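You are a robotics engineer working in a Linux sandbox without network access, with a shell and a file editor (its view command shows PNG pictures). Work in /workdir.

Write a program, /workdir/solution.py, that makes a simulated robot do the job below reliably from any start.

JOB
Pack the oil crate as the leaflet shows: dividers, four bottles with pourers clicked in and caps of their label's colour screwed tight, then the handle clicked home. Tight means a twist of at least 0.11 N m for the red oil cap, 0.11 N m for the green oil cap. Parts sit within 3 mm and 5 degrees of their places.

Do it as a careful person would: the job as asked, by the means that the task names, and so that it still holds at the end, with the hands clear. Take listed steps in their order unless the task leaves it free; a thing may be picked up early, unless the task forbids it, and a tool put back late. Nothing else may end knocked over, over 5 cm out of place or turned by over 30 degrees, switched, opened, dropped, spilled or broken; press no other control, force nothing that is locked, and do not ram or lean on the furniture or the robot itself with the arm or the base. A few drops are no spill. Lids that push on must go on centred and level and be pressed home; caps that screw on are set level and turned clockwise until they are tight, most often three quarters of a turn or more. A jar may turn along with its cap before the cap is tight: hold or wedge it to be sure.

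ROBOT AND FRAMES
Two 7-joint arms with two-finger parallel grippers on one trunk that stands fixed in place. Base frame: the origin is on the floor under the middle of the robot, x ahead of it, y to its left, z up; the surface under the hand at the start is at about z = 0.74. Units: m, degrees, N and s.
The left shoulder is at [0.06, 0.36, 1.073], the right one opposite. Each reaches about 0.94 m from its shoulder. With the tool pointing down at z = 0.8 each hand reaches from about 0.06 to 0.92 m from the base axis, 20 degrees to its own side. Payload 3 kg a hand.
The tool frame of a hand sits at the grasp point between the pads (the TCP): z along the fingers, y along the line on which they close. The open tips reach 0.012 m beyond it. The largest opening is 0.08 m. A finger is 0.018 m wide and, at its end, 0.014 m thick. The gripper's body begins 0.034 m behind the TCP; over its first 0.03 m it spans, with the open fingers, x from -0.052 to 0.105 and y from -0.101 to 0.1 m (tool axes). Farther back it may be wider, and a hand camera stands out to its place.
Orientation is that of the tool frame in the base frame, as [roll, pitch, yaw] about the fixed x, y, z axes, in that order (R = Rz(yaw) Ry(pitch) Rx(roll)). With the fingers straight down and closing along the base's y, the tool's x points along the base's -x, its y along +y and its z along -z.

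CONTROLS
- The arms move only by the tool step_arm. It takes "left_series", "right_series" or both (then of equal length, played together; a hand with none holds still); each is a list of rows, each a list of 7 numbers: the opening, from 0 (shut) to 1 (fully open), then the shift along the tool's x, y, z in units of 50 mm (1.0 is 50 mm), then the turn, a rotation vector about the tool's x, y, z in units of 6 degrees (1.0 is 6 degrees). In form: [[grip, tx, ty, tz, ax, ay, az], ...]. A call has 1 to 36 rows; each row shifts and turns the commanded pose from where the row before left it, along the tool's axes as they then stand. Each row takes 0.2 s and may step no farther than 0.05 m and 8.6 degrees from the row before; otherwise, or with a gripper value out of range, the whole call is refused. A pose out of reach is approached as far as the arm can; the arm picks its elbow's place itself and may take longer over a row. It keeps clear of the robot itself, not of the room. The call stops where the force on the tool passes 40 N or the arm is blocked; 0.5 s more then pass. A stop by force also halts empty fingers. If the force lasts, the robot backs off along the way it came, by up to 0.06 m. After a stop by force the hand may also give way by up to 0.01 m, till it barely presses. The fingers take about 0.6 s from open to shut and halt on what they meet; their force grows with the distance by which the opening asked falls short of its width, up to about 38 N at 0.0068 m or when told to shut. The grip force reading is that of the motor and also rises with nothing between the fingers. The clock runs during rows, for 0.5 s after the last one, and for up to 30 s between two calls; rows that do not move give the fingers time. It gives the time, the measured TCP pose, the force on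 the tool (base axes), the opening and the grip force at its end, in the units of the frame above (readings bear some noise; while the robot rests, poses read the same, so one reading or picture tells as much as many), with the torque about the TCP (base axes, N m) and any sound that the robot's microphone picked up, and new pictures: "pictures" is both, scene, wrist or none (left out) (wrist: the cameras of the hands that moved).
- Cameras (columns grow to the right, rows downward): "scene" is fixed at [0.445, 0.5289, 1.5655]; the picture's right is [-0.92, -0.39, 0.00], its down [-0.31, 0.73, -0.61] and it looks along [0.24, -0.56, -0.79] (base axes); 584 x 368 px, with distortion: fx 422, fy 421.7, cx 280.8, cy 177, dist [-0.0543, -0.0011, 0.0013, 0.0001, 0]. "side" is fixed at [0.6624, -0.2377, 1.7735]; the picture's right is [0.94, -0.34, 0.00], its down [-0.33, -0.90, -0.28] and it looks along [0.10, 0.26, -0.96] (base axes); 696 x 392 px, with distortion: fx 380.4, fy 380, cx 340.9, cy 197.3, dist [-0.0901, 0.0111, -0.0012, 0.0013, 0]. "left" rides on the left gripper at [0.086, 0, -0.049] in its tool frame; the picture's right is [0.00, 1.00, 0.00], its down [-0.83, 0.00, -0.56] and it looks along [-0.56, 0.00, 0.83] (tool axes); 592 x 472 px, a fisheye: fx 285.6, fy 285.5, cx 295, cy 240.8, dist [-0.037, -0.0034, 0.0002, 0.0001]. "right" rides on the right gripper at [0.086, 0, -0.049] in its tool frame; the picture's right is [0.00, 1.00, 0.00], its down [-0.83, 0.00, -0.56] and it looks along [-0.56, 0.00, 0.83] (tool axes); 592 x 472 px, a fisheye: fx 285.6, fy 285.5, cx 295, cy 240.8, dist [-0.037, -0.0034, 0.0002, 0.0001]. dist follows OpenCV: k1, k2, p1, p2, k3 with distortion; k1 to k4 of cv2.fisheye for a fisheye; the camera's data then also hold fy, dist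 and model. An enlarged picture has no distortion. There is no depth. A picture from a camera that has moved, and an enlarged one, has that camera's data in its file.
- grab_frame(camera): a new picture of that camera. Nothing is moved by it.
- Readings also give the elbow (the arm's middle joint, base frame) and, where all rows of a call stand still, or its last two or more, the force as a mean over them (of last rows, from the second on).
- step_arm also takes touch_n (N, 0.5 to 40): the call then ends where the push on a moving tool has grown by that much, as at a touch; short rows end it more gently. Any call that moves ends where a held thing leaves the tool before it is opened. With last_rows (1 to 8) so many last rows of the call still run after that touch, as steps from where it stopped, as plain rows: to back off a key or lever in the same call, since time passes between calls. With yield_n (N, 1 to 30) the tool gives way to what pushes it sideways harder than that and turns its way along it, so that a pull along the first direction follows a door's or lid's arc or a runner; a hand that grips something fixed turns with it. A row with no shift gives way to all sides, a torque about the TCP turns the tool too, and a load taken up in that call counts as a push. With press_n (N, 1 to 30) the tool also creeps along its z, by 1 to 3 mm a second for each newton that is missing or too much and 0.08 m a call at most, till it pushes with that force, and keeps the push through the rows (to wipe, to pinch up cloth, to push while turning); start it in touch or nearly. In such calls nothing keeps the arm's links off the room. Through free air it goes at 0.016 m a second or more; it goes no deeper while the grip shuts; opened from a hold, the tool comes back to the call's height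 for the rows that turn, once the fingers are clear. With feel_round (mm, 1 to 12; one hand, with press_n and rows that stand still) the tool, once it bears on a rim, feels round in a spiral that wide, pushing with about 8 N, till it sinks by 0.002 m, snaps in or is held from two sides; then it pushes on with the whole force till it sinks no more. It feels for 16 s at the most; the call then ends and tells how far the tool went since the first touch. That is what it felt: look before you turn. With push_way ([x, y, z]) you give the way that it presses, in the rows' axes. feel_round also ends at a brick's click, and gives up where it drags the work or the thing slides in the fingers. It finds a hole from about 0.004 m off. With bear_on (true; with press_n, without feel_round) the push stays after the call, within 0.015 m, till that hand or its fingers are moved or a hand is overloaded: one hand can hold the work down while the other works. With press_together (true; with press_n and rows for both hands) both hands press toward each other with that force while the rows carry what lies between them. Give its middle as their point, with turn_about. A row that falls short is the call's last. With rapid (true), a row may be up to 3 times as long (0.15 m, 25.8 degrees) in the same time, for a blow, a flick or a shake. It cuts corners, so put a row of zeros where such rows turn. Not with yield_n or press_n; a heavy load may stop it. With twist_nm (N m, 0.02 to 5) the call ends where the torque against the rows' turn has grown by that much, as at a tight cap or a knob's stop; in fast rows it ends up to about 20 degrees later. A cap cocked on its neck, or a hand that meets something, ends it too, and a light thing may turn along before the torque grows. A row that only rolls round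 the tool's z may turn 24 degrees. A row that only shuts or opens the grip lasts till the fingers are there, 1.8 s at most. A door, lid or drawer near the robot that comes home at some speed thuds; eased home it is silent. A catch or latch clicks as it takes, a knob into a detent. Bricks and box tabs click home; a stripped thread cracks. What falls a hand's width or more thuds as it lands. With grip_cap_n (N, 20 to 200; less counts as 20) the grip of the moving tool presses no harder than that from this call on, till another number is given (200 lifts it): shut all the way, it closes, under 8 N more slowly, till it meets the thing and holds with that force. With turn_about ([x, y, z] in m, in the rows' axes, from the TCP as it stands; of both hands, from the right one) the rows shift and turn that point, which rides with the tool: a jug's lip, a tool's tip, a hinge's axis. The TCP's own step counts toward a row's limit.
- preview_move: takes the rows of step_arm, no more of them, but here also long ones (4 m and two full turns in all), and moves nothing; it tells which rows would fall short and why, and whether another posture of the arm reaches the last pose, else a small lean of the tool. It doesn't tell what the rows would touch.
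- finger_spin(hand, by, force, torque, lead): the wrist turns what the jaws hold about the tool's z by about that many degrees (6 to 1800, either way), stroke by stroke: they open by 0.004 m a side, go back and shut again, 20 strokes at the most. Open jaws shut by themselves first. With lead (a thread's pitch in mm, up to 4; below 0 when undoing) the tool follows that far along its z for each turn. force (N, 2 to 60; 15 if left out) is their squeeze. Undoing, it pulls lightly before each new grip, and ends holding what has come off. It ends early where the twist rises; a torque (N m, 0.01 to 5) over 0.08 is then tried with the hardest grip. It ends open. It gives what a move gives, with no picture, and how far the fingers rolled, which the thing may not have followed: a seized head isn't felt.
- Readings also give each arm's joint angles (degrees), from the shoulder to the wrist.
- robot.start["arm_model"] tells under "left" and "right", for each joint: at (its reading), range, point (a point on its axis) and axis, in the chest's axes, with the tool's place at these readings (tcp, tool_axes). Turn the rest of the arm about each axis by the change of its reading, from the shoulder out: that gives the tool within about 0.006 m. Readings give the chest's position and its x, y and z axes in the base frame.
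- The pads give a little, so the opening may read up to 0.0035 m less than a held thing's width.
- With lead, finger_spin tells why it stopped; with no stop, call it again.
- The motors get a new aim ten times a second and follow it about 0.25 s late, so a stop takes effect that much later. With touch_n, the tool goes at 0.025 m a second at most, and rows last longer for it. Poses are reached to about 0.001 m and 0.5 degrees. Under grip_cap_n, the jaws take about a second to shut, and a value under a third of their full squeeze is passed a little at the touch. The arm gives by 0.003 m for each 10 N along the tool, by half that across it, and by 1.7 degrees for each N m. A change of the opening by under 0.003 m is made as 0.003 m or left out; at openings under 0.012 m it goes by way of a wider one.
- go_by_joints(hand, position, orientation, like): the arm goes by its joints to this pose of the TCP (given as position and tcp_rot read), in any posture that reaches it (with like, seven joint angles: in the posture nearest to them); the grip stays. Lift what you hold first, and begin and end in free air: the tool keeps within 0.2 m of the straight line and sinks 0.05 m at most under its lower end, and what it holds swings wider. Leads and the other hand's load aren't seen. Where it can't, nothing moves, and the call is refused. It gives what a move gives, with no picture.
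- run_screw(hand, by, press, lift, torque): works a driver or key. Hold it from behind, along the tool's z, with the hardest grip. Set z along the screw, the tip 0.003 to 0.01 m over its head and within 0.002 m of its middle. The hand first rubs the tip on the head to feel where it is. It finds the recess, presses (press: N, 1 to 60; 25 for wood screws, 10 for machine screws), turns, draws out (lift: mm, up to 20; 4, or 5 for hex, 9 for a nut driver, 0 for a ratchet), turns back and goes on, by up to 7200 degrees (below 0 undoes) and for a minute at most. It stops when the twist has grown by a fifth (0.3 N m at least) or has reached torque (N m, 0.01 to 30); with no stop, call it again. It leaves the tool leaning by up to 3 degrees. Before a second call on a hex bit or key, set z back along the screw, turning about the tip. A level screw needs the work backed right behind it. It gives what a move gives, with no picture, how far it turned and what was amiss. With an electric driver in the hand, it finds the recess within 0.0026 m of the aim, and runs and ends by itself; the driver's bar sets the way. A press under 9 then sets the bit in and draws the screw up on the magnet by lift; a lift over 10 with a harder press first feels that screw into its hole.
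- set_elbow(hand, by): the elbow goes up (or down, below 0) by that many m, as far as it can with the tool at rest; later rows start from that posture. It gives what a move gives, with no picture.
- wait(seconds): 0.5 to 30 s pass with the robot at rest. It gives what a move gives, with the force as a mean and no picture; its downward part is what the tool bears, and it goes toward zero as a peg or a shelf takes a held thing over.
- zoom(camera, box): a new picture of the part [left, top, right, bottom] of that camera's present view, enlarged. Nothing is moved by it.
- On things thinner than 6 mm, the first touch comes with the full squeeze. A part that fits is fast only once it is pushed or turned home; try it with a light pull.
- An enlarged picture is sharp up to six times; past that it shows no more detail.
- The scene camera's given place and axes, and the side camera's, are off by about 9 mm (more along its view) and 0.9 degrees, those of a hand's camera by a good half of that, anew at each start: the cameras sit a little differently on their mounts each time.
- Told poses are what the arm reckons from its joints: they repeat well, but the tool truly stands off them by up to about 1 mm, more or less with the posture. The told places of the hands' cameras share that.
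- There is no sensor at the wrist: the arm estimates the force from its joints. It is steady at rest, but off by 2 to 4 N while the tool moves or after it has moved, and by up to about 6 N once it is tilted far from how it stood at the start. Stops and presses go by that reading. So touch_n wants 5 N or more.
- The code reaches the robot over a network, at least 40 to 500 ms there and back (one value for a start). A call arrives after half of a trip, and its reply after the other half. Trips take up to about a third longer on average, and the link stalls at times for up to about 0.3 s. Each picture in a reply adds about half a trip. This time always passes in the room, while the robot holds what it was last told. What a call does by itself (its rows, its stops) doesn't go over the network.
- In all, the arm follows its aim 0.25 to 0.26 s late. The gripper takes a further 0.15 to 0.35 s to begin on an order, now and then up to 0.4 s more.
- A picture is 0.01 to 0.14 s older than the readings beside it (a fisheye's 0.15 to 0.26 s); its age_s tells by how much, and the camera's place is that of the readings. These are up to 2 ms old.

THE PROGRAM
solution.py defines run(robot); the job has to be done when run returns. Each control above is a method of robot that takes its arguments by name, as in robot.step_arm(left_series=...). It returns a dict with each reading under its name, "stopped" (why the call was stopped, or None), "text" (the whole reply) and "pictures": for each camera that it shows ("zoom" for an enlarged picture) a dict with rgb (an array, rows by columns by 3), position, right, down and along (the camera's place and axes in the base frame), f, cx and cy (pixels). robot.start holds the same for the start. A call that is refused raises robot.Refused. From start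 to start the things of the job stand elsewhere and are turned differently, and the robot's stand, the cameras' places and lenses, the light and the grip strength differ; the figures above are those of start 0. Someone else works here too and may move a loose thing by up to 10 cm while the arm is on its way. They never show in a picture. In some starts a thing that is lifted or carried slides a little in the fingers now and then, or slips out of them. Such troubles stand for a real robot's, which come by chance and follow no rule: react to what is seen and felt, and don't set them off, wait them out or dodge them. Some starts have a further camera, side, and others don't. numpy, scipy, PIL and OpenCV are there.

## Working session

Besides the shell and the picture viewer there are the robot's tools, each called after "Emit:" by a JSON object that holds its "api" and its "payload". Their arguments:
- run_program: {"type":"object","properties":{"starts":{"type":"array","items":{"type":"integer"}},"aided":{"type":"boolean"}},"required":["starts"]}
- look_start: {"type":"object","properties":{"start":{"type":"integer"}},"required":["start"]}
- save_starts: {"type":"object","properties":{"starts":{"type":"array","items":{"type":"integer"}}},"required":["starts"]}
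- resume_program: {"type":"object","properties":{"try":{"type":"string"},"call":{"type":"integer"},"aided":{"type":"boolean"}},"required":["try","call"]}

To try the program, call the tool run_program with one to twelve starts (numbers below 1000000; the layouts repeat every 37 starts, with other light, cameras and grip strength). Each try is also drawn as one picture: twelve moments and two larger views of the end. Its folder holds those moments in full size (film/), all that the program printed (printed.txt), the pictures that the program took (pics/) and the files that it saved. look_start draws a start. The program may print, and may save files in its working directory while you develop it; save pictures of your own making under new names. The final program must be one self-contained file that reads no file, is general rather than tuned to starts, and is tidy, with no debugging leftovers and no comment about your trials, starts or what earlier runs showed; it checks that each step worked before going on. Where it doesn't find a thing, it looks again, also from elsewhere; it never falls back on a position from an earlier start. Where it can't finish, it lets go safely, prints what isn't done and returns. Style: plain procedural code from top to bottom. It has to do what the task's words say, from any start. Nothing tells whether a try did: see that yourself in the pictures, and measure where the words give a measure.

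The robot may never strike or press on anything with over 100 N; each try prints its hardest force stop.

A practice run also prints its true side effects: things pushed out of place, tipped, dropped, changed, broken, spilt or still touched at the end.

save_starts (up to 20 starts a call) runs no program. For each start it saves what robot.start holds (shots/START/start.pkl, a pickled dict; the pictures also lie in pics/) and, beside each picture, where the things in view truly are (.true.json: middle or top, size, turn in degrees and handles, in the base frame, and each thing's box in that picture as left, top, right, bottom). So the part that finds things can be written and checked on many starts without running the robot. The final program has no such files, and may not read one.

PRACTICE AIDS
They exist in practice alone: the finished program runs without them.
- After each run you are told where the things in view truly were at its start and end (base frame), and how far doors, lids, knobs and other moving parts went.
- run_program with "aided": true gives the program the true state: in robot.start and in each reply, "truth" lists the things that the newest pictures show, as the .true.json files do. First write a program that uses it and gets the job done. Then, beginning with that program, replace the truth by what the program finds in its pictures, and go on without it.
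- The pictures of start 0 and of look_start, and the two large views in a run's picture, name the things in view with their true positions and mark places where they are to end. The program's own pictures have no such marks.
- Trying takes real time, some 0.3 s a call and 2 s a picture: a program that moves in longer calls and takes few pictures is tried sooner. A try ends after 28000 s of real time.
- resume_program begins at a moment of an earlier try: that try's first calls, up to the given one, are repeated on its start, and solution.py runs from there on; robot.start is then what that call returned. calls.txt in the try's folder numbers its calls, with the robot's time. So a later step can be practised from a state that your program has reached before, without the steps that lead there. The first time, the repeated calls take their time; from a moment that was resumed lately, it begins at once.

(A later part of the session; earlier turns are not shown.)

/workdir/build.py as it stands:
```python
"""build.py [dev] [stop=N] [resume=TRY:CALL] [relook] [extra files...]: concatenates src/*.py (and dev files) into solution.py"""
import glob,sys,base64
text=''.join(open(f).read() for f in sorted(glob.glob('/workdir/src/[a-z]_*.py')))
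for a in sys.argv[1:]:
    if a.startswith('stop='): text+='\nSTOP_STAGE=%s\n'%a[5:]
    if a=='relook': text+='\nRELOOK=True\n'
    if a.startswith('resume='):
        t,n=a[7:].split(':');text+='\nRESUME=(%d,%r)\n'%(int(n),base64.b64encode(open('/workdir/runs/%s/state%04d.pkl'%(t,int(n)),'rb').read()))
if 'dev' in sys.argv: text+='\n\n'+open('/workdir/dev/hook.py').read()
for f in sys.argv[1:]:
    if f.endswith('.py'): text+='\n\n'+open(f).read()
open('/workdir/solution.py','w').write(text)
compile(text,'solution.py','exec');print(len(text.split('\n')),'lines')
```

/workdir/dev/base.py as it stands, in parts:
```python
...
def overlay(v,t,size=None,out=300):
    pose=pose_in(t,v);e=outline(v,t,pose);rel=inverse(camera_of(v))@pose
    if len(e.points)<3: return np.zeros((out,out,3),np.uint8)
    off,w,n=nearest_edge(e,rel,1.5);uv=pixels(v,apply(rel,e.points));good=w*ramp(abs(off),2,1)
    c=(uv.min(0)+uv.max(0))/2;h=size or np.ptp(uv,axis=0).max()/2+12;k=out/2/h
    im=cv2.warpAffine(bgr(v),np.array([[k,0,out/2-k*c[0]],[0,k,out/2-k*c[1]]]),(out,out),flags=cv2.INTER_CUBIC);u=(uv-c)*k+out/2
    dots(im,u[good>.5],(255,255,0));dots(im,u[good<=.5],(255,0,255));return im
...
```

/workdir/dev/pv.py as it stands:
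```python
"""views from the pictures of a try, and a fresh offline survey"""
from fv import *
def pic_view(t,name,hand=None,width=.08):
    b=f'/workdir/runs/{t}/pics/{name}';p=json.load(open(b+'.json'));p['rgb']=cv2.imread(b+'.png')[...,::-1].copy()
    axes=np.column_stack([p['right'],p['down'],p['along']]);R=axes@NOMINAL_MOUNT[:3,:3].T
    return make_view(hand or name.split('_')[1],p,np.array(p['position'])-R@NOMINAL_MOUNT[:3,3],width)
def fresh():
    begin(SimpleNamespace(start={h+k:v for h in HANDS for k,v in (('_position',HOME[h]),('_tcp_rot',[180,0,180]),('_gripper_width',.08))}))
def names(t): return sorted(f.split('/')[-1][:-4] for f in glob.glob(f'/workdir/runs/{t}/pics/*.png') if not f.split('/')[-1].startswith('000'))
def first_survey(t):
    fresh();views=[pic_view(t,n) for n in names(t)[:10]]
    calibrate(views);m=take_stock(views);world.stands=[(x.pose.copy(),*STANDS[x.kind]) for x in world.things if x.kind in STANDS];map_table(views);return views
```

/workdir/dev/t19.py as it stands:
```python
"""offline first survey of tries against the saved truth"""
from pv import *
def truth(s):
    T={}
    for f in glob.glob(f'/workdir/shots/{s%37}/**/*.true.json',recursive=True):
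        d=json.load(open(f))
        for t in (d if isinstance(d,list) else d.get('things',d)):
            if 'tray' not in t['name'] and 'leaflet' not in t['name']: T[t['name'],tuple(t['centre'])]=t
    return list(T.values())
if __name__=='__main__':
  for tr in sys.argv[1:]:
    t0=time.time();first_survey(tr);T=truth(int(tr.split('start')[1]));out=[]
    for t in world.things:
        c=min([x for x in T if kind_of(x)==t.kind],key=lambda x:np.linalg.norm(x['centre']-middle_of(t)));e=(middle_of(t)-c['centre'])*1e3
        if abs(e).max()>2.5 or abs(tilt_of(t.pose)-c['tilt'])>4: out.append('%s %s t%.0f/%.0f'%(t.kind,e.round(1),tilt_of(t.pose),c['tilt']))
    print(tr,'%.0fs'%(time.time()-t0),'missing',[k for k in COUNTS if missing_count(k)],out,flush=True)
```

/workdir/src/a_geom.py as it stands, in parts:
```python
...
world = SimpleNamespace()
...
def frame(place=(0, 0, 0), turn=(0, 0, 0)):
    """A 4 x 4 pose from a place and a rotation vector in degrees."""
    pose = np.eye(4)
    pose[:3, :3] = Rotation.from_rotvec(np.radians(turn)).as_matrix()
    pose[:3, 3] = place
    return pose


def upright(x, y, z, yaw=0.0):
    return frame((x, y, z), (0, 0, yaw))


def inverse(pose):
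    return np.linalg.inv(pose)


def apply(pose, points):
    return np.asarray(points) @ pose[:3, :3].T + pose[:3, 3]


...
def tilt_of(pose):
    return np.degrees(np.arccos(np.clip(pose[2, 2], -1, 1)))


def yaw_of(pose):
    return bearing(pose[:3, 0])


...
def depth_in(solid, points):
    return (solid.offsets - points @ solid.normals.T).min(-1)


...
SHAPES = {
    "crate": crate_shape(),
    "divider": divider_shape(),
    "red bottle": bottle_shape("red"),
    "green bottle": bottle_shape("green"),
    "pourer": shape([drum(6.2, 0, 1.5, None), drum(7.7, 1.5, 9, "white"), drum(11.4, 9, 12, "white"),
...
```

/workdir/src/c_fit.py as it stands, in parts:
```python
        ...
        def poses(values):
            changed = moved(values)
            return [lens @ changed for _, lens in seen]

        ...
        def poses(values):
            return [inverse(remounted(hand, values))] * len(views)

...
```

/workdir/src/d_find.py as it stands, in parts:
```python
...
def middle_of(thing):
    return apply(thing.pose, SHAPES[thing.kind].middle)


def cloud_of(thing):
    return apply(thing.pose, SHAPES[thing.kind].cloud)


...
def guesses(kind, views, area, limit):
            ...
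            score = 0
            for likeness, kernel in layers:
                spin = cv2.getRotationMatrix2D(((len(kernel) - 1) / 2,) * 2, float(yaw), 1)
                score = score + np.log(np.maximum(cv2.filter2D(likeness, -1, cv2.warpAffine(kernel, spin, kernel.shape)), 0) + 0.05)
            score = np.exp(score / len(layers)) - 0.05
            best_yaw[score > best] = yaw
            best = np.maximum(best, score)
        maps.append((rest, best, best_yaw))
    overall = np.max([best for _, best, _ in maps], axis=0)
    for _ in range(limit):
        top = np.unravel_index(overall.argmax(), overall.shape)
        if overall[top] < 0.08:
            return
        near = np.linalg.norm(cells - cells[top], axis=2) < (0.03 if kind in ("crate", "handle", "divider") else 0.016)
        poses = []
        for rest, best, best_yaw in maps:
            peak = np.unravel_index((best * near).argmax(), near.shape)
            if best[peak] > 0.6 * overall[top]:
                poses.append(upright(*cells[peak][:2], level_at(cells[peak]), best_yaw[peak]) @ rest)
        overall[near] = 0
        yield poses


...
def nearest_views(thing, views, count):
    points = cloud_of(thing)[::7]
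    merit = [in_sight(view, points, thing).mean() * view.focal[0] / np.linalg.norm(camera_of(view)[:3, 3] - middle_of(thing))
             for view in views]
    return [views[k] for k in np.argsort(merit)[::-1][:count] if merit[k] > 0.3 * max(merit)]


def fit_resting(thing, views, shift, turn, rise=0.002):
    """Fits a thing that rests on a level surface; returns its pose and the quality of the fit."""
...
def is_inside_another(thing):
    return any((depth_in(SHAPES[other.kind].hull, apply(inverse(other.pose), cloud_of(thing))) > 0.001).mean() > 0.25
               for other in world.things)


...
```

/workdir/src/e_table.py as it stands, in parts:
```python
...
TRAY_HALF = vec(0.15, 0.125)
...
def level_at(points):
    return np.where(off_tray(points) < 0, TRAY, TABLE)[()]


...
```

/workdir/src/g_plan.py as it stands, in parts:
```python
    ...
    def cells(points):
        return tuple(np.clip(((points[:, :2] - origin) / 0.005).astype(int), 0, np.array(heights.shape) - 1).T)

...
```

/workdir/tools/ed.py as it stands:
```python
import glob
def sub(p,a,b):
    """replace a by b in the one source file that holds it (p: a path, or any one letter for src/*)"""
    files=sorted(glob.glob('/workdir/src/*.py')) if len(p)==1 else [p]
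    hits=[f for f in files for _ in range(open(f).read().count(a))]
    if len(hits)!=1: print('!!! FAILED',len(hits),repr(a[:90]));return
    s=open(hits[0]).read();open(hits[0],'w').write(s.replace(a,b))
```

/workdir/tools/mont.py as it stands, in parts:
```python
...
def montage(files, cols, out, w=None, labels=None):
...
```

View /workdir/view/a.png

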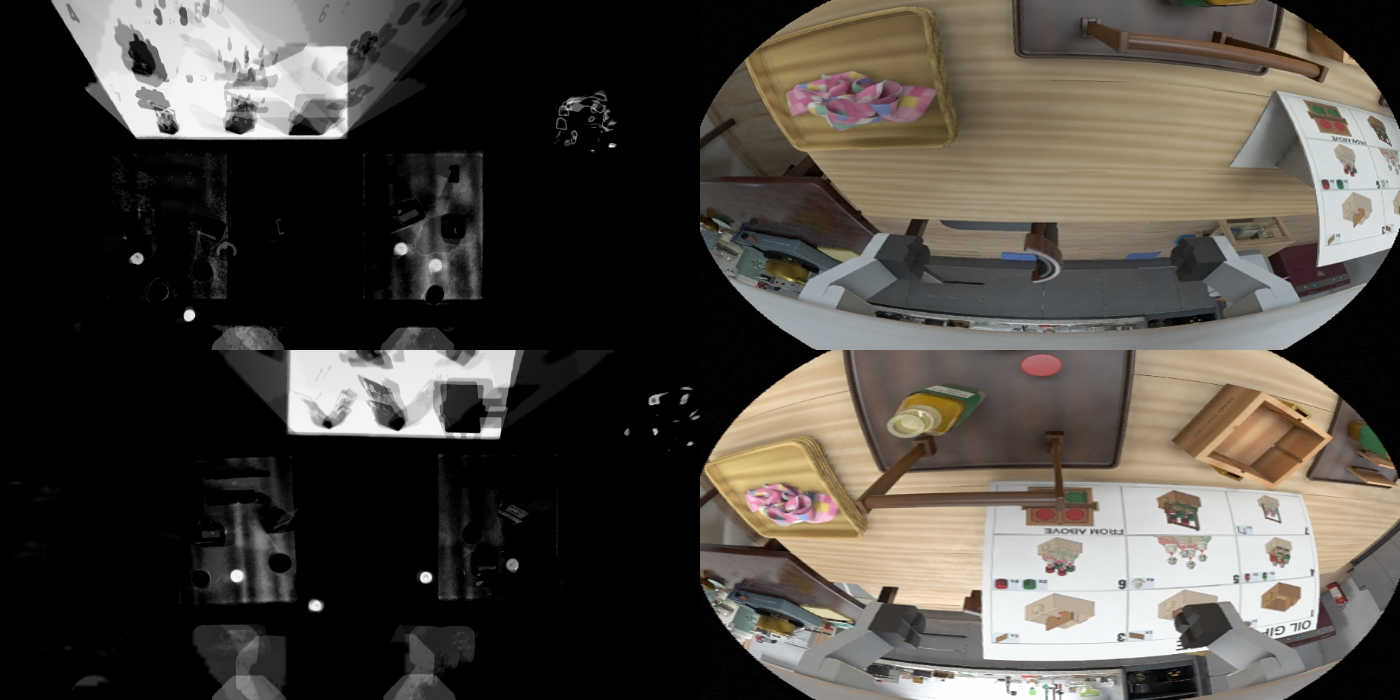

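```bash
cd /workdir/dev && python - <<'EOF'
from t19 import *
for s in range(37):
    T=[x for x in truth(s) if 'divider' in x['name']]
    print(s,[(x['name'],np.round(x['centre'],3).tolist(),x['tilt'],round(x['yaw'])) for x in T])
EOF
```

```text
0 [('slotted divider', [0.845, 0.235, 0.773], 0, -90), ('slotted divider', [0.89, 0.235, 0.773], 180, -90)]
1 [('slotted divider', [0.845, 0.235, 0.773], 0, -90), ('slotted divider', [0.89, 0.235, 0.773], 180, -90)]
2 [('slotted divider', [0.795, 0.218, 0.773], 0, -87), ('slotted divider', [0.84, 0.22, 0.773], 180, -87)]
3 [('slotted divider', [0.698, 0.113, 0.773], 0, -91), ('slotted divider', [0.743, 0.112, 0.773], 180, -91)]
4 [('slotted divider', [0.695, 0.285, 0.773], 0, -90), ('slotted divider', [0.74, 0.285, 0.773], 180, -90)]
5 [('slotted divider', [0.695, 0.285, 0.773], 0, -90), ('slotted divider', [0.74, 0.285, 0.773], 180, -90)]
6 [('slotted divider', [0.795, 0.085, 0.773], 0, -90), ('slotted divider', [0.84, 0.085, 0.773], 180, -90)]
7 [('slotted divider', [0.678, 0.146, 0.773], 0, -87), ('slotted divider', [0.723, 0.148, 0.773], 180, -87)]
8 [('slotted divider', [0.795, 0.135, 0.773], 0, -90), ('slotted divider', [0.84, 0.135, 0.773], 180, -90)]
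9 [('slotted divider', [0.841, 0.279, 0.773], 0, -88), ('slotted divider', [0.886, 0.28, 0.773], 180, -88)]
10 [('slotted divider', [0.795, 0.185, 0.773], 0, -90), ('slotted divider', [0.84, 0.185, 0.773], 180, -90)]
11 [('slotted divider', [0.845, 0.185, 0.773], 0, -90), ('slotted divider', [0.89, 0.185, 0.773], 180, -90)]
12 [('slotted divider', [0.846, 0.23, 0.773], 0, -90), ('slotted divider', [0.891, 0.23, 0.773], 180, -90)]
13 [('slotted divider', [0.695, 0.185, 0.773], 0, -90), ('slotted divider', [0.74, 0.185, 0.773], 180, -90)]
14 [('slotted divider', [0.8, 0.254, 0.773], 0, -91), ('slotted divider', [0.845, 0.254, 0.773], 180, -91)]
15 [('slotted divider', [0.695, 0.185, 0.773], 0, -90), ('slotted divider', [0.74, 0.185, 0.773], 180, -90)]
16 [('slotted divider', [0.785, 0.15, 0.773], 0, -88), ('slotted divider', [0.83, 0.151, 0.773], 180, -88)]
17 [('slotted divider', [0.795, 0.085, 0.773], 0, -90), ('slotted divider', [0.84, 0.085, 0.773], 180, -90)]
18 [('slotted divider', [0.795, 0.235, 0.773], 0, -90), ('slotted divider', [0.84, 0.235, 0.773], 180, -90)]
19 [('slotted divider', [0.695, 0.285, 0.773], 0, -90), ('slotted divider', [0.74, 0.285, 0.773], 180, -90)]
20 [('slotted divider', [0.745, 0.285, 0.773], 0, -90), ('slotted divider', [0.79, 0.285, 0.773], 180, -90)]
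21 [('slotted divider', [0.795, 0.285, 0.773], 0, -90), ('slotted divider', [0.84, 0.285, 0.773], 180, -90)]
22 [('slotted divider', [0.795, 0.135, 0.773], 0, -90), ('slotted divider', [0.84, 0.135, 0.773], 180, -90)]
23 [('slotted divider', [0.845, 0.235, 0.773], 0, -90), ('slotted divider', [0.89, 0.235, 0.773], 180, -90)]
24 [('slotted divider', [0.795, 0.235, 0.773], 0, -90), ('slotted divider', [0.84, 0.235, 0.773], 180, -90)]
25 [('slotted divider', [0.745, 0.185, 0.773], 0, -90), ('slotted divider', [0.79, 0.185, 0.773], 180, -90)]
26 [('slotted divider', [0.803, 0.136, 0.773], 0, -90), ('slotted divider', [0.848, 0.136, 0.773], 180, -90)]
27 [('slotted divider', [0.695, 0.185, 0.773], 0, -90), ('slotted divider', [0.74, 0.185, 0.773], 180, -90)]
28 [('slotted divider', [0.845, 0.185, 0.773], 0, -90), ('slotted divider', [0.89, 0.185, 0.773], 180, -90)]
29 [('slotted divider', [0.845, 0.135, 0.773], 0, -90), ('slotted divider', [0.89, 0.135, 0.773], 180, -90)]
30 [('slotted divider', [0.849, 0.213, 0.773], 0, -91), ('slotted divider', [0.894, 0.212, 0.773], 180, -91)]
31 [('slotted divider', [0.845, 0.135, 0.773], 0, -90), ('slotted divider', [0.89, 0.135, 0.773], 180, -90)]
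32 [('slotted divider', [0.695, 0.285, 0.773], 0, -90), ('slotted divider', [0.74, 0.285, 0.773], 180, -90)]
33 [('slotted divider', [0.698, 0.291, 0.773], 0, -92), ('slotted divider', [0.743, 0.289, 0.773], 180, -92)]
34 [('slotted divider', [0.797, 0.202, 0.773], 0, -89), ('slotted divider', [0.842, 0.203, 0.773], 180, -89)]
35 [('slotted divider', [0.845, 0.135, 0.773], 0, -90), ('slotted divider', [0.89, 0.134, 0.773], 180, -90)]
36 [('slotted divider', [0.795, 0.185, 0.773], 0, -90), ('slotted divider', [0.84, 0.185, 0.773], 180, -90)]
```

```bash
cd /workdir/dev && python - <<'EOF'
from t19 import *
views=first_survey('029_start6')
D=[t for t in world.things if t.kind=='divider']
for d in D:
    print(middle_of(d),tilt_of(d.pose),yaw_of(d.pose))
    for pose in sorted((d.pose, d.pose @ frame((0, 0, 0.056), (180, 0, 0))), key=tilt_of):
        p0=d.pose;d.pose=pose;r=fit_resting(d, nearest_views(d, views, 8), 0, 0);print('   ',tilt_of(r[0]),r[1],r[0][:3,3]);d.pose=p0
ims=[overlay(v,d,None,350) for d in D for v in nearest_views(d,views,4)]
montage(ims,4,'/workdir/view/a.png',None,['']*len(ims))
EOF
```

```text
[0.795 0.085 0.773] 0.608327866749524 89.89440748009433
    1.3090704452301591 0.7334556705154514 [0.796 0.084 0.744]
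    178.81207706334277 0.698073952412481 [0.795 0.085 0.8  ]
[0.795 0.085 0.773] 179.3254222188906 89.8104282047997
    0.6368873588815207 0.7314496121457971 [0.796 0.085 0.744]
    179.3067548204221 0.7087964900788133 [0.795 0.085 0.8  ]
```

View /workdir/view/a.png

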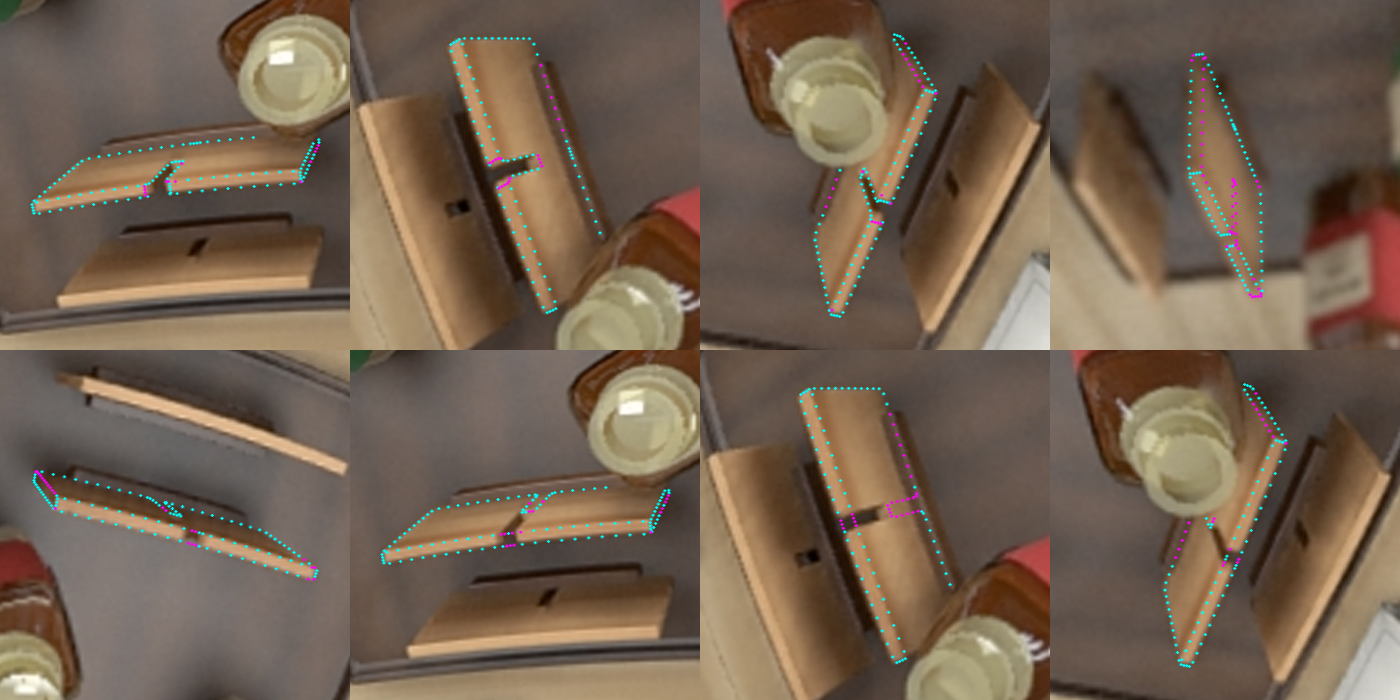

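```bash
cd /workdir && PYTHONPATH=tools python - <<'EOF'
from ed import sub
sub('x','''    overall = np.max([best for _, best, _ in maps], axis=0)
    for _ in range(limit):
        top = np.unravel_index(overall.argmax(), overall.shape)''','''    behind_trays = cells[..., 0] > max((tray[0, 3] + TRAY_HALF[0] + 0.01 for tray in world.trays), default=np.inf)
    for _ in range(limit):
        overall = np.max([best for _, best, _ in maps], axis=0)
        top = np.unravel_index((overall * np.where(behind_trays, 0.3, 1)).argmax(), overall.shape)''')
sub('x','''                poses.append(upright(*cells[peak][:2], level_at(cells[peak]), best_yaw[peak]) @ rest)
        overall[near] = 0
''','''                poses.append(upright(*cells[peak][:2], level_at(cells[peak]), best_yaw[peak]) @ rest)
            best[near] = 0
''')
sub('x','''    return any((depth_in(SHAPES[other.kind].hull, apply(inverse(other.pose), cloud_of(thing))) > 0.001).mean() > 0.25
               for other in world.things)''','''    core = middle_of(thing) + 0.5 * (cloud_of(thing) - middle_of(thing))
    return any((depth_in(SHAPES[other.kind].hull, apply(inverse(other.pose), core)) > 0).mean() > 0.25 for other in world.things)''')
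EOF
cd dev && (python t19.py 029_start5 029_start16 029_start6 029_start13 029_start14 > /tmp/a.txt & python t19.py 029_start15 029_start17 029_start18 028_start31 025_start20 025_start4 > /tmp/b.txt; wait; cat /tmp/a.txt /tmp/b.txt)
```

```text
029_start5 47s missing [] []
029_start16 42s missing [] ['green cap [-0.5 -2.6  0. ] t0/0']
029_start6 44s missing [] ['pourer [-1.2  1.9  1.4] t64/112']
029_start13 40s missing [] []
029_start14 36s missing [] []
029_start15 42s missing [] []
029_start17 51s missing [] []
029_start18 43s missing [] ['pourer [-0.4  2.6  0.7] t112/112']
028_start31 43s missing [] []
025_start20 37s missing [] []
025_start4 35s missing [] []
```

```bash
cd /workdir && python build.py dev
```

```text
1952 lines
```

Emit:
{"api": "run_program", "payload": {"starts": [5,18,19,21,22,23,24,25,26,27], "aided": true}}

```text
start 5: the program ran to its end; ended at 1014 s after 370 calls; force stops 0; side effects: none; picture: runs/033_start5/film.png
truly, at the start (base frame, m): oil gift crate middle [0.642, 0.004, 0.773], turned 103.0 degrees; slotted divider middle [0.695, 0.285, 0.773], turned -90.0 degrees; slotted divider middle [0.74, 0.285, 0.773], turned -90.0 degrees; sesame oil bottle middle [0.625, 0.319, 0.809], turned 6.0 degrees; sesame oil bottle middle [0.627, -0.287, 0.809], turned 3.0 degrees; perilla oil bottle middle [0.62, 0.194, 0.809], turned 68.0 degrees; perilla oil bottle middle [0.654, -0.205, 0.809], turned 116.0 degrees; oil pourer middle [0.562, 0.344, 0.756], turned -45.0 degrees; red oil cap middle [0.537, 0.214, 0.76], turned -124.0 degrees; oil pourer middle [0.55, -0.253, 0.756], turned -90.0 degrees; red oil cap middle [0.52, -0.14, 0.76], turned -90.0 degrees; oil pourer middle [0.447, 0.242, 0.751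], turned -63.0 degrees; green oil cap middle [0.496, 0.303, 0.76], turned 27.0 degrees; oil pourer middle [0.582, -0.184, 0.756], turned 25.0 degrees; green oil cap middle [0.492, -0.252, 0.76], turned -33.0 degrees; crate handle middle [0.73, -0.225, 0.825], turned -90.0 degrees
truly, at the end (base frame, m): oil gift crate middle [0.652, 0.0, 0.773], turned 106.0 degrees; slotted divider middle [0.652, 0.0, 0.776], turned -74.0 degrees; sesame oil bottle middle [0.633, -0.032, 0.812], turned -74.0 degrees; sesame oil bottle middle [0.62, 0.018, 0.812], turned 106.0 degrees; perilla oil bottle middle [0.671, 0.033, 0.812], turned 106.0 degrees; perilla oil bottle middle [0.685, -0.019, 0.812], turned 107.0 degrees; red oil cap middle [0.633, -0.032, 0.879], turned -107.0 degrees; red oil cap middle [0.62, 0.018, 0.879], turned -89.0 degrees; green oil cap middle [0.671, 0.033, 0.879], turned 0.0 degrees; green oil cap middle [0.685, -0.019, 0.879], turned -63.0 degrees; crate handle middle [0.652, 0.0, 0.856], turned -74.0 degrees; divider tray middle [0.625, 0.285, 0.748], turned -90.0 degrees; handle tray middle [0.625, -0.225, 0.752], turned -90.0 degrees
The crate is packed.
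VERDICT 17 []

start 18: the program ran to its end; ended at 1184 s after 414 calls; force stops 0; side effects: none; picture: runs/033_start18/film.png
truly, at the start (base frame, m): oil gift crate middle [0.759, -0.035, 0.773], turned 44.0 degrees; slotted divider middle [0.795, 0.235, 0.773], turned -90.0 degrees; slotted divider middle [0.84, 0.235, 0.773], turned -90.0 degrees; sesame oil bottle middle [0.681, 0.312, 0.809], turned -173.0 degrees; sesame oil bottle middle [0.721, -0.336, 0.809], turned -92.0 degrees; perilla oil bottle middle [0.735, 0.151, 0.809], turned -48.0 degrees; perilla oil bottle middle [0.706, -0.266, 0.809], turned -175.0 degrees; oil pourer middle [0.623, 0.4, 0.75], turned 12.0 degrees; red oil cap middle [0.62, 0.15, 0.76], turned -90.0 degrees; oil pourer middle [0.67, -0.336, 0.756], turned 6.0 degrees; red oil cap middle [0.626, -0.086, 0.755], turned 147.0 degrees; oil pourer middle [0.554, 0.185, 0.751], turned 127.0 degrees; green oil cap middle [0.604, 0.297, 0.76], turned -143.0 degrees; oil pourer middle [0.631, -0.211, 0.756], turned -168.0 degrees; green oil cap middle [0.685, -0.392, 0.76], turned 54.0 degrees; crate handle middle [0.832, -0.289, 0.825], turned -92.0 degrees
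truly, at the end (base frame, m): oil gift crate middle [0.693, 0.007, 0.773], turned 44.0 degrees; slotted divider middle [0.693, 0.006, 0.776], turned -46.0 degrees; sesame oil bottle middle [0.694, 0.044, 0.812], turned -134.0 degrees; sesame oil bottle middle [0.655, 0.008, 0.812], turned -136.0 degrees; perilla oil bottle middle [0.692, -0.031, 0.812], turned -136.0 degrees; perilla oil bottle middle [0.73, 0.005, 0.812], turned -136.0 degrees; red oil cap middle [0.655, 0.008, 0.879], turned -91.0 degrees; red oil cap middle [0.694, 0.044, 0.879], turned -151.0 degrees; green oil cap middle [0.73, 0.005, 0.879], turned -142.0 degrees; green oil cap middle [0.692, -0.031, 0.879], turned 143.0 degrees; crate handle middle [0.693, 0.007, 0.856], turned -137.0 degrees
The crate is packed.
VERDICT 14 []

start 19: the program ran to its end; ended at 1096 s after 399 calls; force stops 0; side effects: none; picture: runs/033_start19/film.png
truly, at the start (base frame, m): oil gift crate middle [0.662, 0.016, 0.773], turned -96.0 degrees; slotted divider middle [0.695, 0.285, 0.773], turned -90.0 degrees; slotted divider middle [0.74, 0.285, 0.773], turned -90.0 degrees; sesame oil bottle middle [0.62, 0.335, 0.809], turned -90.0 degrees; sesame oil bottle middle [0.598, -0.287, 0.809], turned -92.0 degrees; perilla oil bottle middle [0.637, 0.267, 0.809], turned 165.0 degrees; perilla oil bottle middle [0.528, -0.154, 0.809], turned 34.0 degrees; oil pourer middle [0.574, 0.431, 0.751], turned -163.0 degrees; red oil cap middle [0.451, 0.175, 0.755], turned -39.0 degrees; oil pourer middle [0.529, -0.262, 0.756], turned -92.0 degrees; red oil cap middle [0.525, -0.015, 0.755], turned -82.0 degrees; oil pourer middle [0.456, 0.245, 0.751], turned -18.0 degrees; green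 oil cap middle [0.541, 0.317, 0.76], turned 43.0 degrees; oil pourer middle [0.524, -0.216, 0.756], turned 108.0 degrees; green oil cap middle [0.531, -0.318, 0.76], turned 52.0 degrees; crate handle middle [0.71, -0.24, 0.825], turned -92.0 degrees
truly, at the end (base frame, m): oil gift crate middle [0.669, 0.007, 0.773], turned -92.0 degrees; sesame oil bottle middle [0.642, 0.034, 0.812], turned -92.0 degrees; sesame oil bottle middle [0.641, -0.018, 0.812], turned -92.0 degrees; perilla oil bottle middle [0.697, 0.033, 0.812], turned 88.0 degrees; perilla oil bottle middle [0.695, -0.02, 0.812], turned 88.0 degrees; red oil cap middle [0.642, 0.034, 0.879], turned -85.0 degrees; red oil cap middle [0.641, -0.018, 0.879], turned -70.0 degrees; green oil cap middle [0.697, 0.033, 0.879], turned 42.0 degrees; green oil cap middle [0.695, -0.02, 0.879], turned 21.0 degrees; crate handle middle [0.669, 0.007, 0.856], turned -92.0 degrees; divider tray middle [0.624, 0.285, 0.748], turned -90.0 degrees; handle tray middle [0.605, -0.237, 0.752], turned -92.0 degrees
Trouble: the red cap isn't where it was.
Trouble: the red cap isn't where it was.
The crate is packed.
VERDICT 17 []

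start 21: the program ran to its end; ended at 957 s after 382 calls; force stops 0; side effects: none; picture: runs/033_start21/film.png
truly, at the start (base frame, m): oil gift crate middle [0.668, 0.047, 0.773], turned -12.0 degrees; slotted divider middle [0.795, 0.285, 0.773], turned -90.0 degrees; slotted divider middle [0.84, 0.285, 0.773], turned -90.0 degrees; sesame oil bottle middle [0.725, 0.376, 0.809], turned -142.0 degrees; sesame oil bottle middle [0.654, -0.257, 0.809], turned 175.0 degrees; perilla oil bottle middle [0.729, 0.267, 0.809], turned 149.0 degrees; perilla oil bottle middle [0.713, -0.129, 0.809], turned -5.0 degrees; oil pourer middle [0.591, 0.35, 0.756], turned -25.0 degrees; red oil cap middle [0.661, 0.247, 0.76], turned 93.0 degrees; oil pourer middle [0.652, -0.16, 0.756], turned 75.0 degrees; red oil cap middle [0.749, -0.206, 0.76], turned -47.0 degrees; oil pourer middle [0.553, 0.288, 0.751], turned -21.0 degrees; green oil cap middle [0.554, 0.414, 0.755], turned 50.0 degrees; oil pourer middle [0.612, -0.142, 0.756], turned 9.0 degrees; green oil cap middle [0.62, -0.31, 0.76], turned -90.0 degrees; crate handle middle [0.83, -0.225, 0.825], turned -90.0 degrees
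truly, at the end (base frame, m): oil gift crate middle [0.674, 0.047, 0.773], turned -11.0 degrees; sesame oil bottle middle [0.643, 0.026, 0.812], turned 169.0 degrees; sesame oil bottle middle [0.695, 0.016, 0.812], turned 169.0 degrees; perilla oil bottle middle [0.704, 0.068, 0.812], turned 171.0 degrees; perilla oil bottle middle [0.653, 0.079, 0.812], turned -10.0 degrees; red oil cap middle [0.695, 0.016, 0.879], turned 98.0 degrees; red oil cap middle [0.643, 0.026, 0.879], turned -13.0 degrees; green oil cap middle [0.653, 0.079, 0.879], turned 41.0 degrees; green oil cap middle [0.704, 0.068, 0.879], turned -83.0 degrees; crate handle middle [0.674, 0.047, 0.856], turned -11.0 degrees
Trouble: the divider isn't fast in its place.
The crate is packed.
VERDICT 15 []

start 22: the program ran to its end; ended at 931 s after 365 calls; force stops 0; side effects: none; picture: runs/033_start22/film.png
truly, at the start (base frame, m): oil gift crate middle [0.726, -0.12, 0.773], turned -121.0 degrees; slotted divider middle [0.795, 0.135, 0.773], turned -90.0 degrees; slotted divider middle [0.84, 0.135, 0.773], turned -90.0 degrees; sesame oil bottle middle [0.708, 0.208, 0.809], turned 132.0 degrees; sesame oil bottle middle [0.691, -0.435, 0.809], turned -117.0 degrees; perilla oil bottle middle [0.728, 0.094, 0.809], turned -33.0 degrees; perilla oil bottle middle [0.712, -0.347, 0.809], turned 147.0 degrees; oil pourer middle [0.553, 0.206, 0.751], turned -157.0 degrees; red oil cap middle [0.6, 0.048, 0.76], turned -131.0 degrees; oil pourer middle [0.612, -0.383, 0.756], turned -89.0 degrees; red oil cap middle [0.62, -0.29, 0.76], turned -90.0 degrees; oil pourer middle [0.556, 0.13, 0.751], turned -136.0 degrees; green oil cap middle [0.639, 0.199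, 0.76], turned -10.0 degrees; oil pourer middle [0.65, -0.347, 0.756], turned -90.0 degrees; green oil cap middle [0.554, -0.273, 0.755], turned 12.0 degrees; crate handle middle [0.83, -0.375, 0.825], turned -90.0 degrees
truly, at the end (base frame, m): oil gift crate middle [0.634, -0.089, 0.773], turned -106.0 degrees; slotted divider middle [0.635, -0.089, 0.776], turned -106.0 degrees; slotted divider middle [0.635, -0.089, 0.776], turned -16.0 degrees; sesame oil bottle middle [0.602, -0.108, 0.812], turned 75.0 degrees; sesame oil bottle middle [0.617, -0.057, 0.812], turned -106.0 degrees; perilla oil bottle middle [0.667, -0.071, 0.812], turned -105.0 degrees; perilla oil bottle middle [0.652, -0.123, 0.812], turned -106.0 degrees; red oil cap middle [0.602, -0.108, 0.879], turned -100.0 degrees; red oil cap middle [0.617, -0.057, 0.879], turned -46.0 degrees; green oil cap middle [0.667, -0.071, 0.879], turned 1.0 degrees; green oil cap middle [0.652, -0.123, 0.879], turned 42.0 degrees; crate handle middle [0.634, -0.089, 0.856], turned -106.0 degrees; handle tray middle [0.725, -0.375, 0.752], turned -90.0 degrees
The crate is packed.
VERDICT 15 []

start 23: the program ran to its end; ended at 1032 s after 410 calls; force stops 0; side effects: none; picture: runs/033_start23/film.png
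truly, at the start (base frame, m): oil gift crate middle [0.763, -0.025, 0.773], turned -143.0 degrees; slotted divider middle [0.845, 0.235, 0.773], turned -90.0 degrees; slotted divider middle [0.89, 0.235, 0.773], turned -90.0 degrees; sesame oil bottle middle [0.787, 0.324, 0.809], turned -121.0 degrees; sesame oil bottle middle [0.788, -0.314, 0.809], turned 168.0 degrees; perilla oil bottle middle [0.791, 0.211, 0.809], turned 105.0 degrees; perilla oil bottle middle [0.786, -0.189, 0.809], turned -122.0 degrees; oil pourer middle [0.609, 0.097, 0.751], turned -157.0 degrees; red oil cap middle [0.687, 0.157, 0.76], turned 108.0 degrees; oil pourer middle [0.702, -0.335, 0.756], turned -91.0 degrees; red oil cap middle [0.667, -0.172, 0.76], turned -28.0 degrees; oil pourer middle [0.606, 0.16, 0.751], turned 170.0 degrees; green oil cap middle [0.695, 0.339, 0.76], turned -89.0 degrees; oil pourer middle [0.719, -0.246, 0.756], turned 127.0 degrees; green oil cap middle [0.645, -0.322, 0.76], turned -134.0 degrees; crate handle middle [0.88, -0.275, 0.825], turned -90.0 degrees
truly, at the end (base frame, m): oil gift crate middle [0.688, -0.019, 0.773], turned -137.0 degrees; slotted divider middle [0.688, -0.019, 0.776], turned -47.0 degrees; sesame oil bottle middle [0.69, 0.018, 0.812], turned -137.0 degrees; sesame oil bottle middle [0.649, -0.017, 0.812], turned -137.0 degrees; perilla oil bottle middle [0.685, -0.057, 0.812], turned 43.0 degrees; perilla oil bottle middle [0.726, -0.021, 0.812], turned -136.0 degrees; red oil cap middle [0.69, 0.018, 0.879], turned 104.0 degrees; red oil cap middle [0.649, -0.017, 0.879], turned -15.0 degrees; green oil cap middle [0.685, -0.057, 0.879], turned -173.0 degrees; green oil cap middle [0.726, -0.021, 0.879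], turned -135.0 degrees; crate handle middle [0.688, -0.019, 0.856], turned -137.0 degrees
The crate is packed.
VERDICT 15 []

start 24: the program ran to its end; ended at 1021 s after 393 calls; force stops 0; side effects: none; picture: runs/033_start24/film.png
truly, at the start (base frame, m): oil gift crate middle [0.657, -0.026, 0.773], turned 123.0 degrees; slotted divider middle [0.795, 0.235, 0.773], turned -90.0 degrees; slotted divider middle [0.84, 0.235, 0.773], turned -90.0 degrees; sesame oil bottle middle [0.719, 0.322, 0.809], turned 83.0 degrees; sesame oil bottle middle [0.72, -0.325, 0.809], turned -90.0 degrees; perilla oil bottle middle [0.72, 0.185, 0.809], turned -90.0 degrees; perilla oil bottle middle [0.754, -0.187, 0.809], turned -165.0 degrees; oil pourer middle [0.665, 0.348, 0.756], turned 152.0 degrees; red oil cap middle [0.625, 0.129, 0.76], turned 95.0 degrees; oil pourer middle [0.67, -0.329, 0.756], turned 82.0 degrees; red oil cap middle [0.62, -0.19, 0.76], turned -90.0 degrees; oil pourer middle [0.552, 0.146, 0.751], turned 37.0 degrees; green oil cap middle [0.553, 0.283, 0.755], turned -133.0 degrees; oil pourer middle [0.667, -0.23, 0.756], turned -53.0 degrees; green oil cap middle [0.719, -0.372, 0.76], turned -29.0 degrees; crate handle middle [0.83, -0.275, 0.825], turned -90.0 degrees
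truly, at the end (base frame, m): oil gift crate middle [0.663, -0.026, 0.773], turned 124.0 degrees; sesame oil bottle middle [0.656, -0.063, 0.812], turned 124.0 degrees; sesame oil bottle middle [0.626, -0.019, 0.812], turned -55.0 degrees; perilla oil bottle middle [0.671, 0.01, 0.812], turned -56.0 degrees; perilla oil bottle middle [0.7, -0.034, 0.812], turned -54.0 degrees; red oil cap middle [0.656, -0.063, 0.879], turned 84.0 degrees; red oil cap middle [0.626, -0.019, 0.879], turned -41.0 degrees; green oil cap middle [0.671, 0.01, 0.879], turned -143.0 degrees; green oil cap middle [0.7, -0.034, 0.879], turned -9.0 degrees; crate handle middle [0.663, -0.026, 0.856], turned -56.0 degrees
Trouble: the divider isn't seen in its place.
Trouble: the pourer isn't where it was.
The crate is packed.
VERDICT 15 []

start 25: the program ran to its end; ended at 1263 s after 483 calls; force stops 0; side effects: none; picture: runs/033_start25/film.png
truly, at the start (base frame, m): oil gift crate middle [0.732, -0.048, 0.773], turned -155.0 degrees; slotted divider middle [0.745, 0.185, 0.773], turned -90.0 degrees; slotted divider middle [0.79, 0.185, 0.773], turned -90.0 degrees; sesame oil bottle middle [0.681, 0.257, 0.809], turned 145.0 degrees; sesame oil bottle middle [0.673, -0.375, 0.809], turned 83.0 degrees; perilla oil bottle middle [0.687, 0.166, 0.809], turned 41.0 degrees; perilla oil bottle middle [0.674, -0.262, 0.809], turned 121.0 degrees; oil pourer middle [0.523, 0.017, 0.75], turned -125.0 degrees; red oil cap middle [0.556, 0.159, 0.76], turned -125.0 degrees; oil pourer middle [0.574, -0.337, 0.756], turned -141.0 degrees; red oil cap middle [0.594, -0.26, 0.76], turned 103.0 degrees; oil pourer middle [0.503, 0.112, 0.751], turned 40.0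 degrees; green oil cap middle [0.637, 0.332, 0.755], turned -126.0 degrees; oil pourer middle [0.572, -0.103, 0.751], turned 57.0 degrees; green oil cap middle [0.525, -0.356, 0.76], turned 153.0 degrees; crate handle middle [0.764, -0.367, 0.825], turned -98.0 degrees
truly, at the end (base frame, m): oil gift crate middle [0.675, -0.027, 0.773], turned -151.0 degrees; slotted divider middle [0.675, -0.027, 0.776], turned -61.0 degrees; sesame oil bottle middle [0.685, 0.009, 0.812], turned -151.0 degrees; sesame oil bottle middle [0.639, -0.016, 0.812], turned -149.0 degrees; perilla oil bottle middle [0.664, -0.063, 0.812], turned 29.0 degrees; perilla oil bottle middle [0.711, -0.037, 0.812], turned -151.0 degrees; red oil cap middle [0.639, -0.016, 0.879], turned -136.0 degrees; red oil cap middle [0.685, 0.009, 0.879], turned 105.0 degrees; green oil cap middle [0.711, -0.037, 0.879], turned -141.0 degrees; green oil cap middle [0.664, -0.063, 0.879], turned 139.0 degrees; crate handle middle [0.675, -0.027, 0.856], turned -150.0 degrees; handle tray middle [0.66, -0.352, 0.752], turned -98.0 degrees
Trouble: the divider won't go in.
Trouble: the divider won't go in.
The crate is packed.
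VERDICT 16 []

start 26: the program ran to its end; ended at 833 s after 177 calls; force stops 0; side effects: none; picture: runs/033_start26/film.png
truly, at the start (base frame, m): oil gift crate middle [0.699, -0.125, 0.773], turned -44.0 degrees; slotted divider middle [0.803, 0.136, 0.773], turned -90.0 degrees; slotted divider middle [0.848, 0.136, 0.773], turned -90.0 degrees; sesame oil bottle middle [0.728, 0.186, 0.809], turned -90.0 degrees; sesame oil bottle middle [0.712, -0.439, 0.809], turned -92.0 degrees; perilla oil bottle middle [0.73, 0.071, 0.809], turned 10.0 degrees; perilla oil bottle middle [0.737, -0.31, 0.809], turned -154.0 degrees; oil pourer middle [0.619, 0.151, 0.756], turned -75.0 degrees; red oil cap middle [0.6, 0.054, 0.76], turned 159.0 degrees; oil pourer middle [0.695, -0.381, 0.756], turned 159.0 degrees; red oil cap middle [0.617, -0.301, 0.76], turned -92.0 degrees; oil pourer middle [0.551, 0.14, 0.751], turned -72.0 degrees; green oil cap middle [0.625, 0.238, 0.76], turned 146.0 degrees; oil pourer middle [0.644, -0.359, 0.756], turned -92.0 degrees; green oil cap middle [0.594, -0.453, 0.76], turned -113.0 degrees; crate handle middle [0.823, -0.393, 0.825], turned -92.0 degrees
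truly, at the end (base frame, m): oil gift crate middle [0.64, -0.097, 0.773], turned -53.0 degrees; slotted divider middle [0.803, 0.136, 0.773], turned -90.0 degrees; slotted divider middle [0.848, 0.136, 0.773], turned -90.0 degrees; sesame oil bottle middle [0.728, 0.186, 0.809], turned -90.0 degrees; sesame oil bottle middle [0.712, -0.439, 0.809], turned -92.0 degrees; perilla oil bottle middle [0.73, 0.071, 0.809], turned 10.0 degrees; perilla oil bottle middle [0.737, -0.31, 0.809], turned -154.0 degrees; oil pourer middle [0.619, 0.151, 0.756], turned -75.0 degrees; red oil cap middle [0.6, 0.054, 0.76], turned 159.0 degrees; oil pourer middle [0.695, -0.381, 0.756], turned 159.0 degrees; red oil cap middle [0.617, -0.301, 0.76], turned -92.0 degrees; oil pourer middle [0.551, 0.14, 0.751], turned -72.0 degrees; green oil cap middle [0.625, 0.238, 0.76], turned 146.0 degrees; oil pourer middle [0.644, -0.359, 0.756], turned -92.0 degrees; green oil cap middle [0.594, -0.453, 0.76], turned -113.0 degrees; crate handle middle [0.823, -0.393, 0.825], turned -92.0 degrees
Trouble: the crate slipped out of the right hand.
Trouble: can't find: crate.
Trouble: can't find: crate.
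Trouble: can't find: crate.
Trouble: can't find: crate.
Trouble: can't find: crate.
Trouble: can't find: crate.
Trouble: can't find: crate.
Not done: divider, divider, green bottle, red bottle, green bottle, red bottle, pourer, pourer, pourer, pourer, green cap, red cap, green cap, red cap, handle.
VERDICT 16 15

start 27: the program ran to its end; ended at 972 s after 373 calls; force stops 0; side effects: none; picture: runs/033_start27/film.png
truly, at the start (base frame, m): oil gift crate middle [0.666, -0.093, 0.773], turned -179.0 degrees; slotted divider middle [0.695, 0.185, 0.773], turned -90.0 degrees; slotted divider middle [0.74, 0.185, 0.773], turned -90.0 degrees; sesame oil bottle middle [0.644, 0.264, 0.809], turned -151.0 degrees; sesame oil bottle middle [0.632, -0.385, 0.809], turned 72.0 degrees; perilla oil bottle middle [0.641, 0.095, 0.809], turned -132.0 degrees; perilla oil bottle middle [0.617, -0.259, 0.809], turned -124.0 degrees; oil pourer middle [0.637, 0.348, 0.75], turned -1.0 degrees; red oil cap middle [0.498, 0.149, 0.76], turned -138.0 degrees; oil pourer middle [0.51, -0.353, 0.756], turned -3.0 degrees; red oil cap middle [0.514, -0.1, 0.755], turned -106.0 degrees; oil pourer middle [0.547, 0.095, 0.756], turned -116.0 degrees; green oil cap middle [0.576, 0.244, 0.76], turned 175.0 degrees; oil pourer middle [0.553, -0.286, 0.756], turned 115.0 degrees; green oil cap middle [0.49, -0.443, 0.76], turned 115.0 degrees; crate handle middle [0.725, -0.358, 0.825], turned -95.0 degrees
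truly, at the end (base frame, m): oil gift crate middle [0.652, -0.071, 0.773], turned -178.0 degrees; slotted divider middle [0.652, -0.071, 0.776], turned 2.0 degrees; slotted divider middle [0.652, -0.071, 0.776], turned -88.0 degrees; sesame oil bottle middle [0.678, -0.044, 0.812], turned -178.0 degrees; sesame oil bottle middle [0.624, -0.045, 0.812], turned -176.0 degrees; perilla oil bottle middle [0.627, -0.098, 0.812], turned -178.0 degrees; perilla oil bottle middle [0.68, -0.096, 0.812], turned -176.0 degrees; red oil cap middle [0.624, -0.045, 0.879], turned -88.0 degrees; red oil cap middle [0.678, -0.044, 0.879], turned -130.0 degrees; green oil cap middle [0.627, -0.098, 0.879], turned -177.0 degrees; green oil cap middle [0.68, -0.096, 0.879], turned 121.0 degrees; crate handle middle [0.652, -0.071, 0.856], turned -177.0 degrees; handle tray middle [0.621, -0.348, 0.752], turned -95.0 degrees
The crate is packed.
VERDICT 16 []
```

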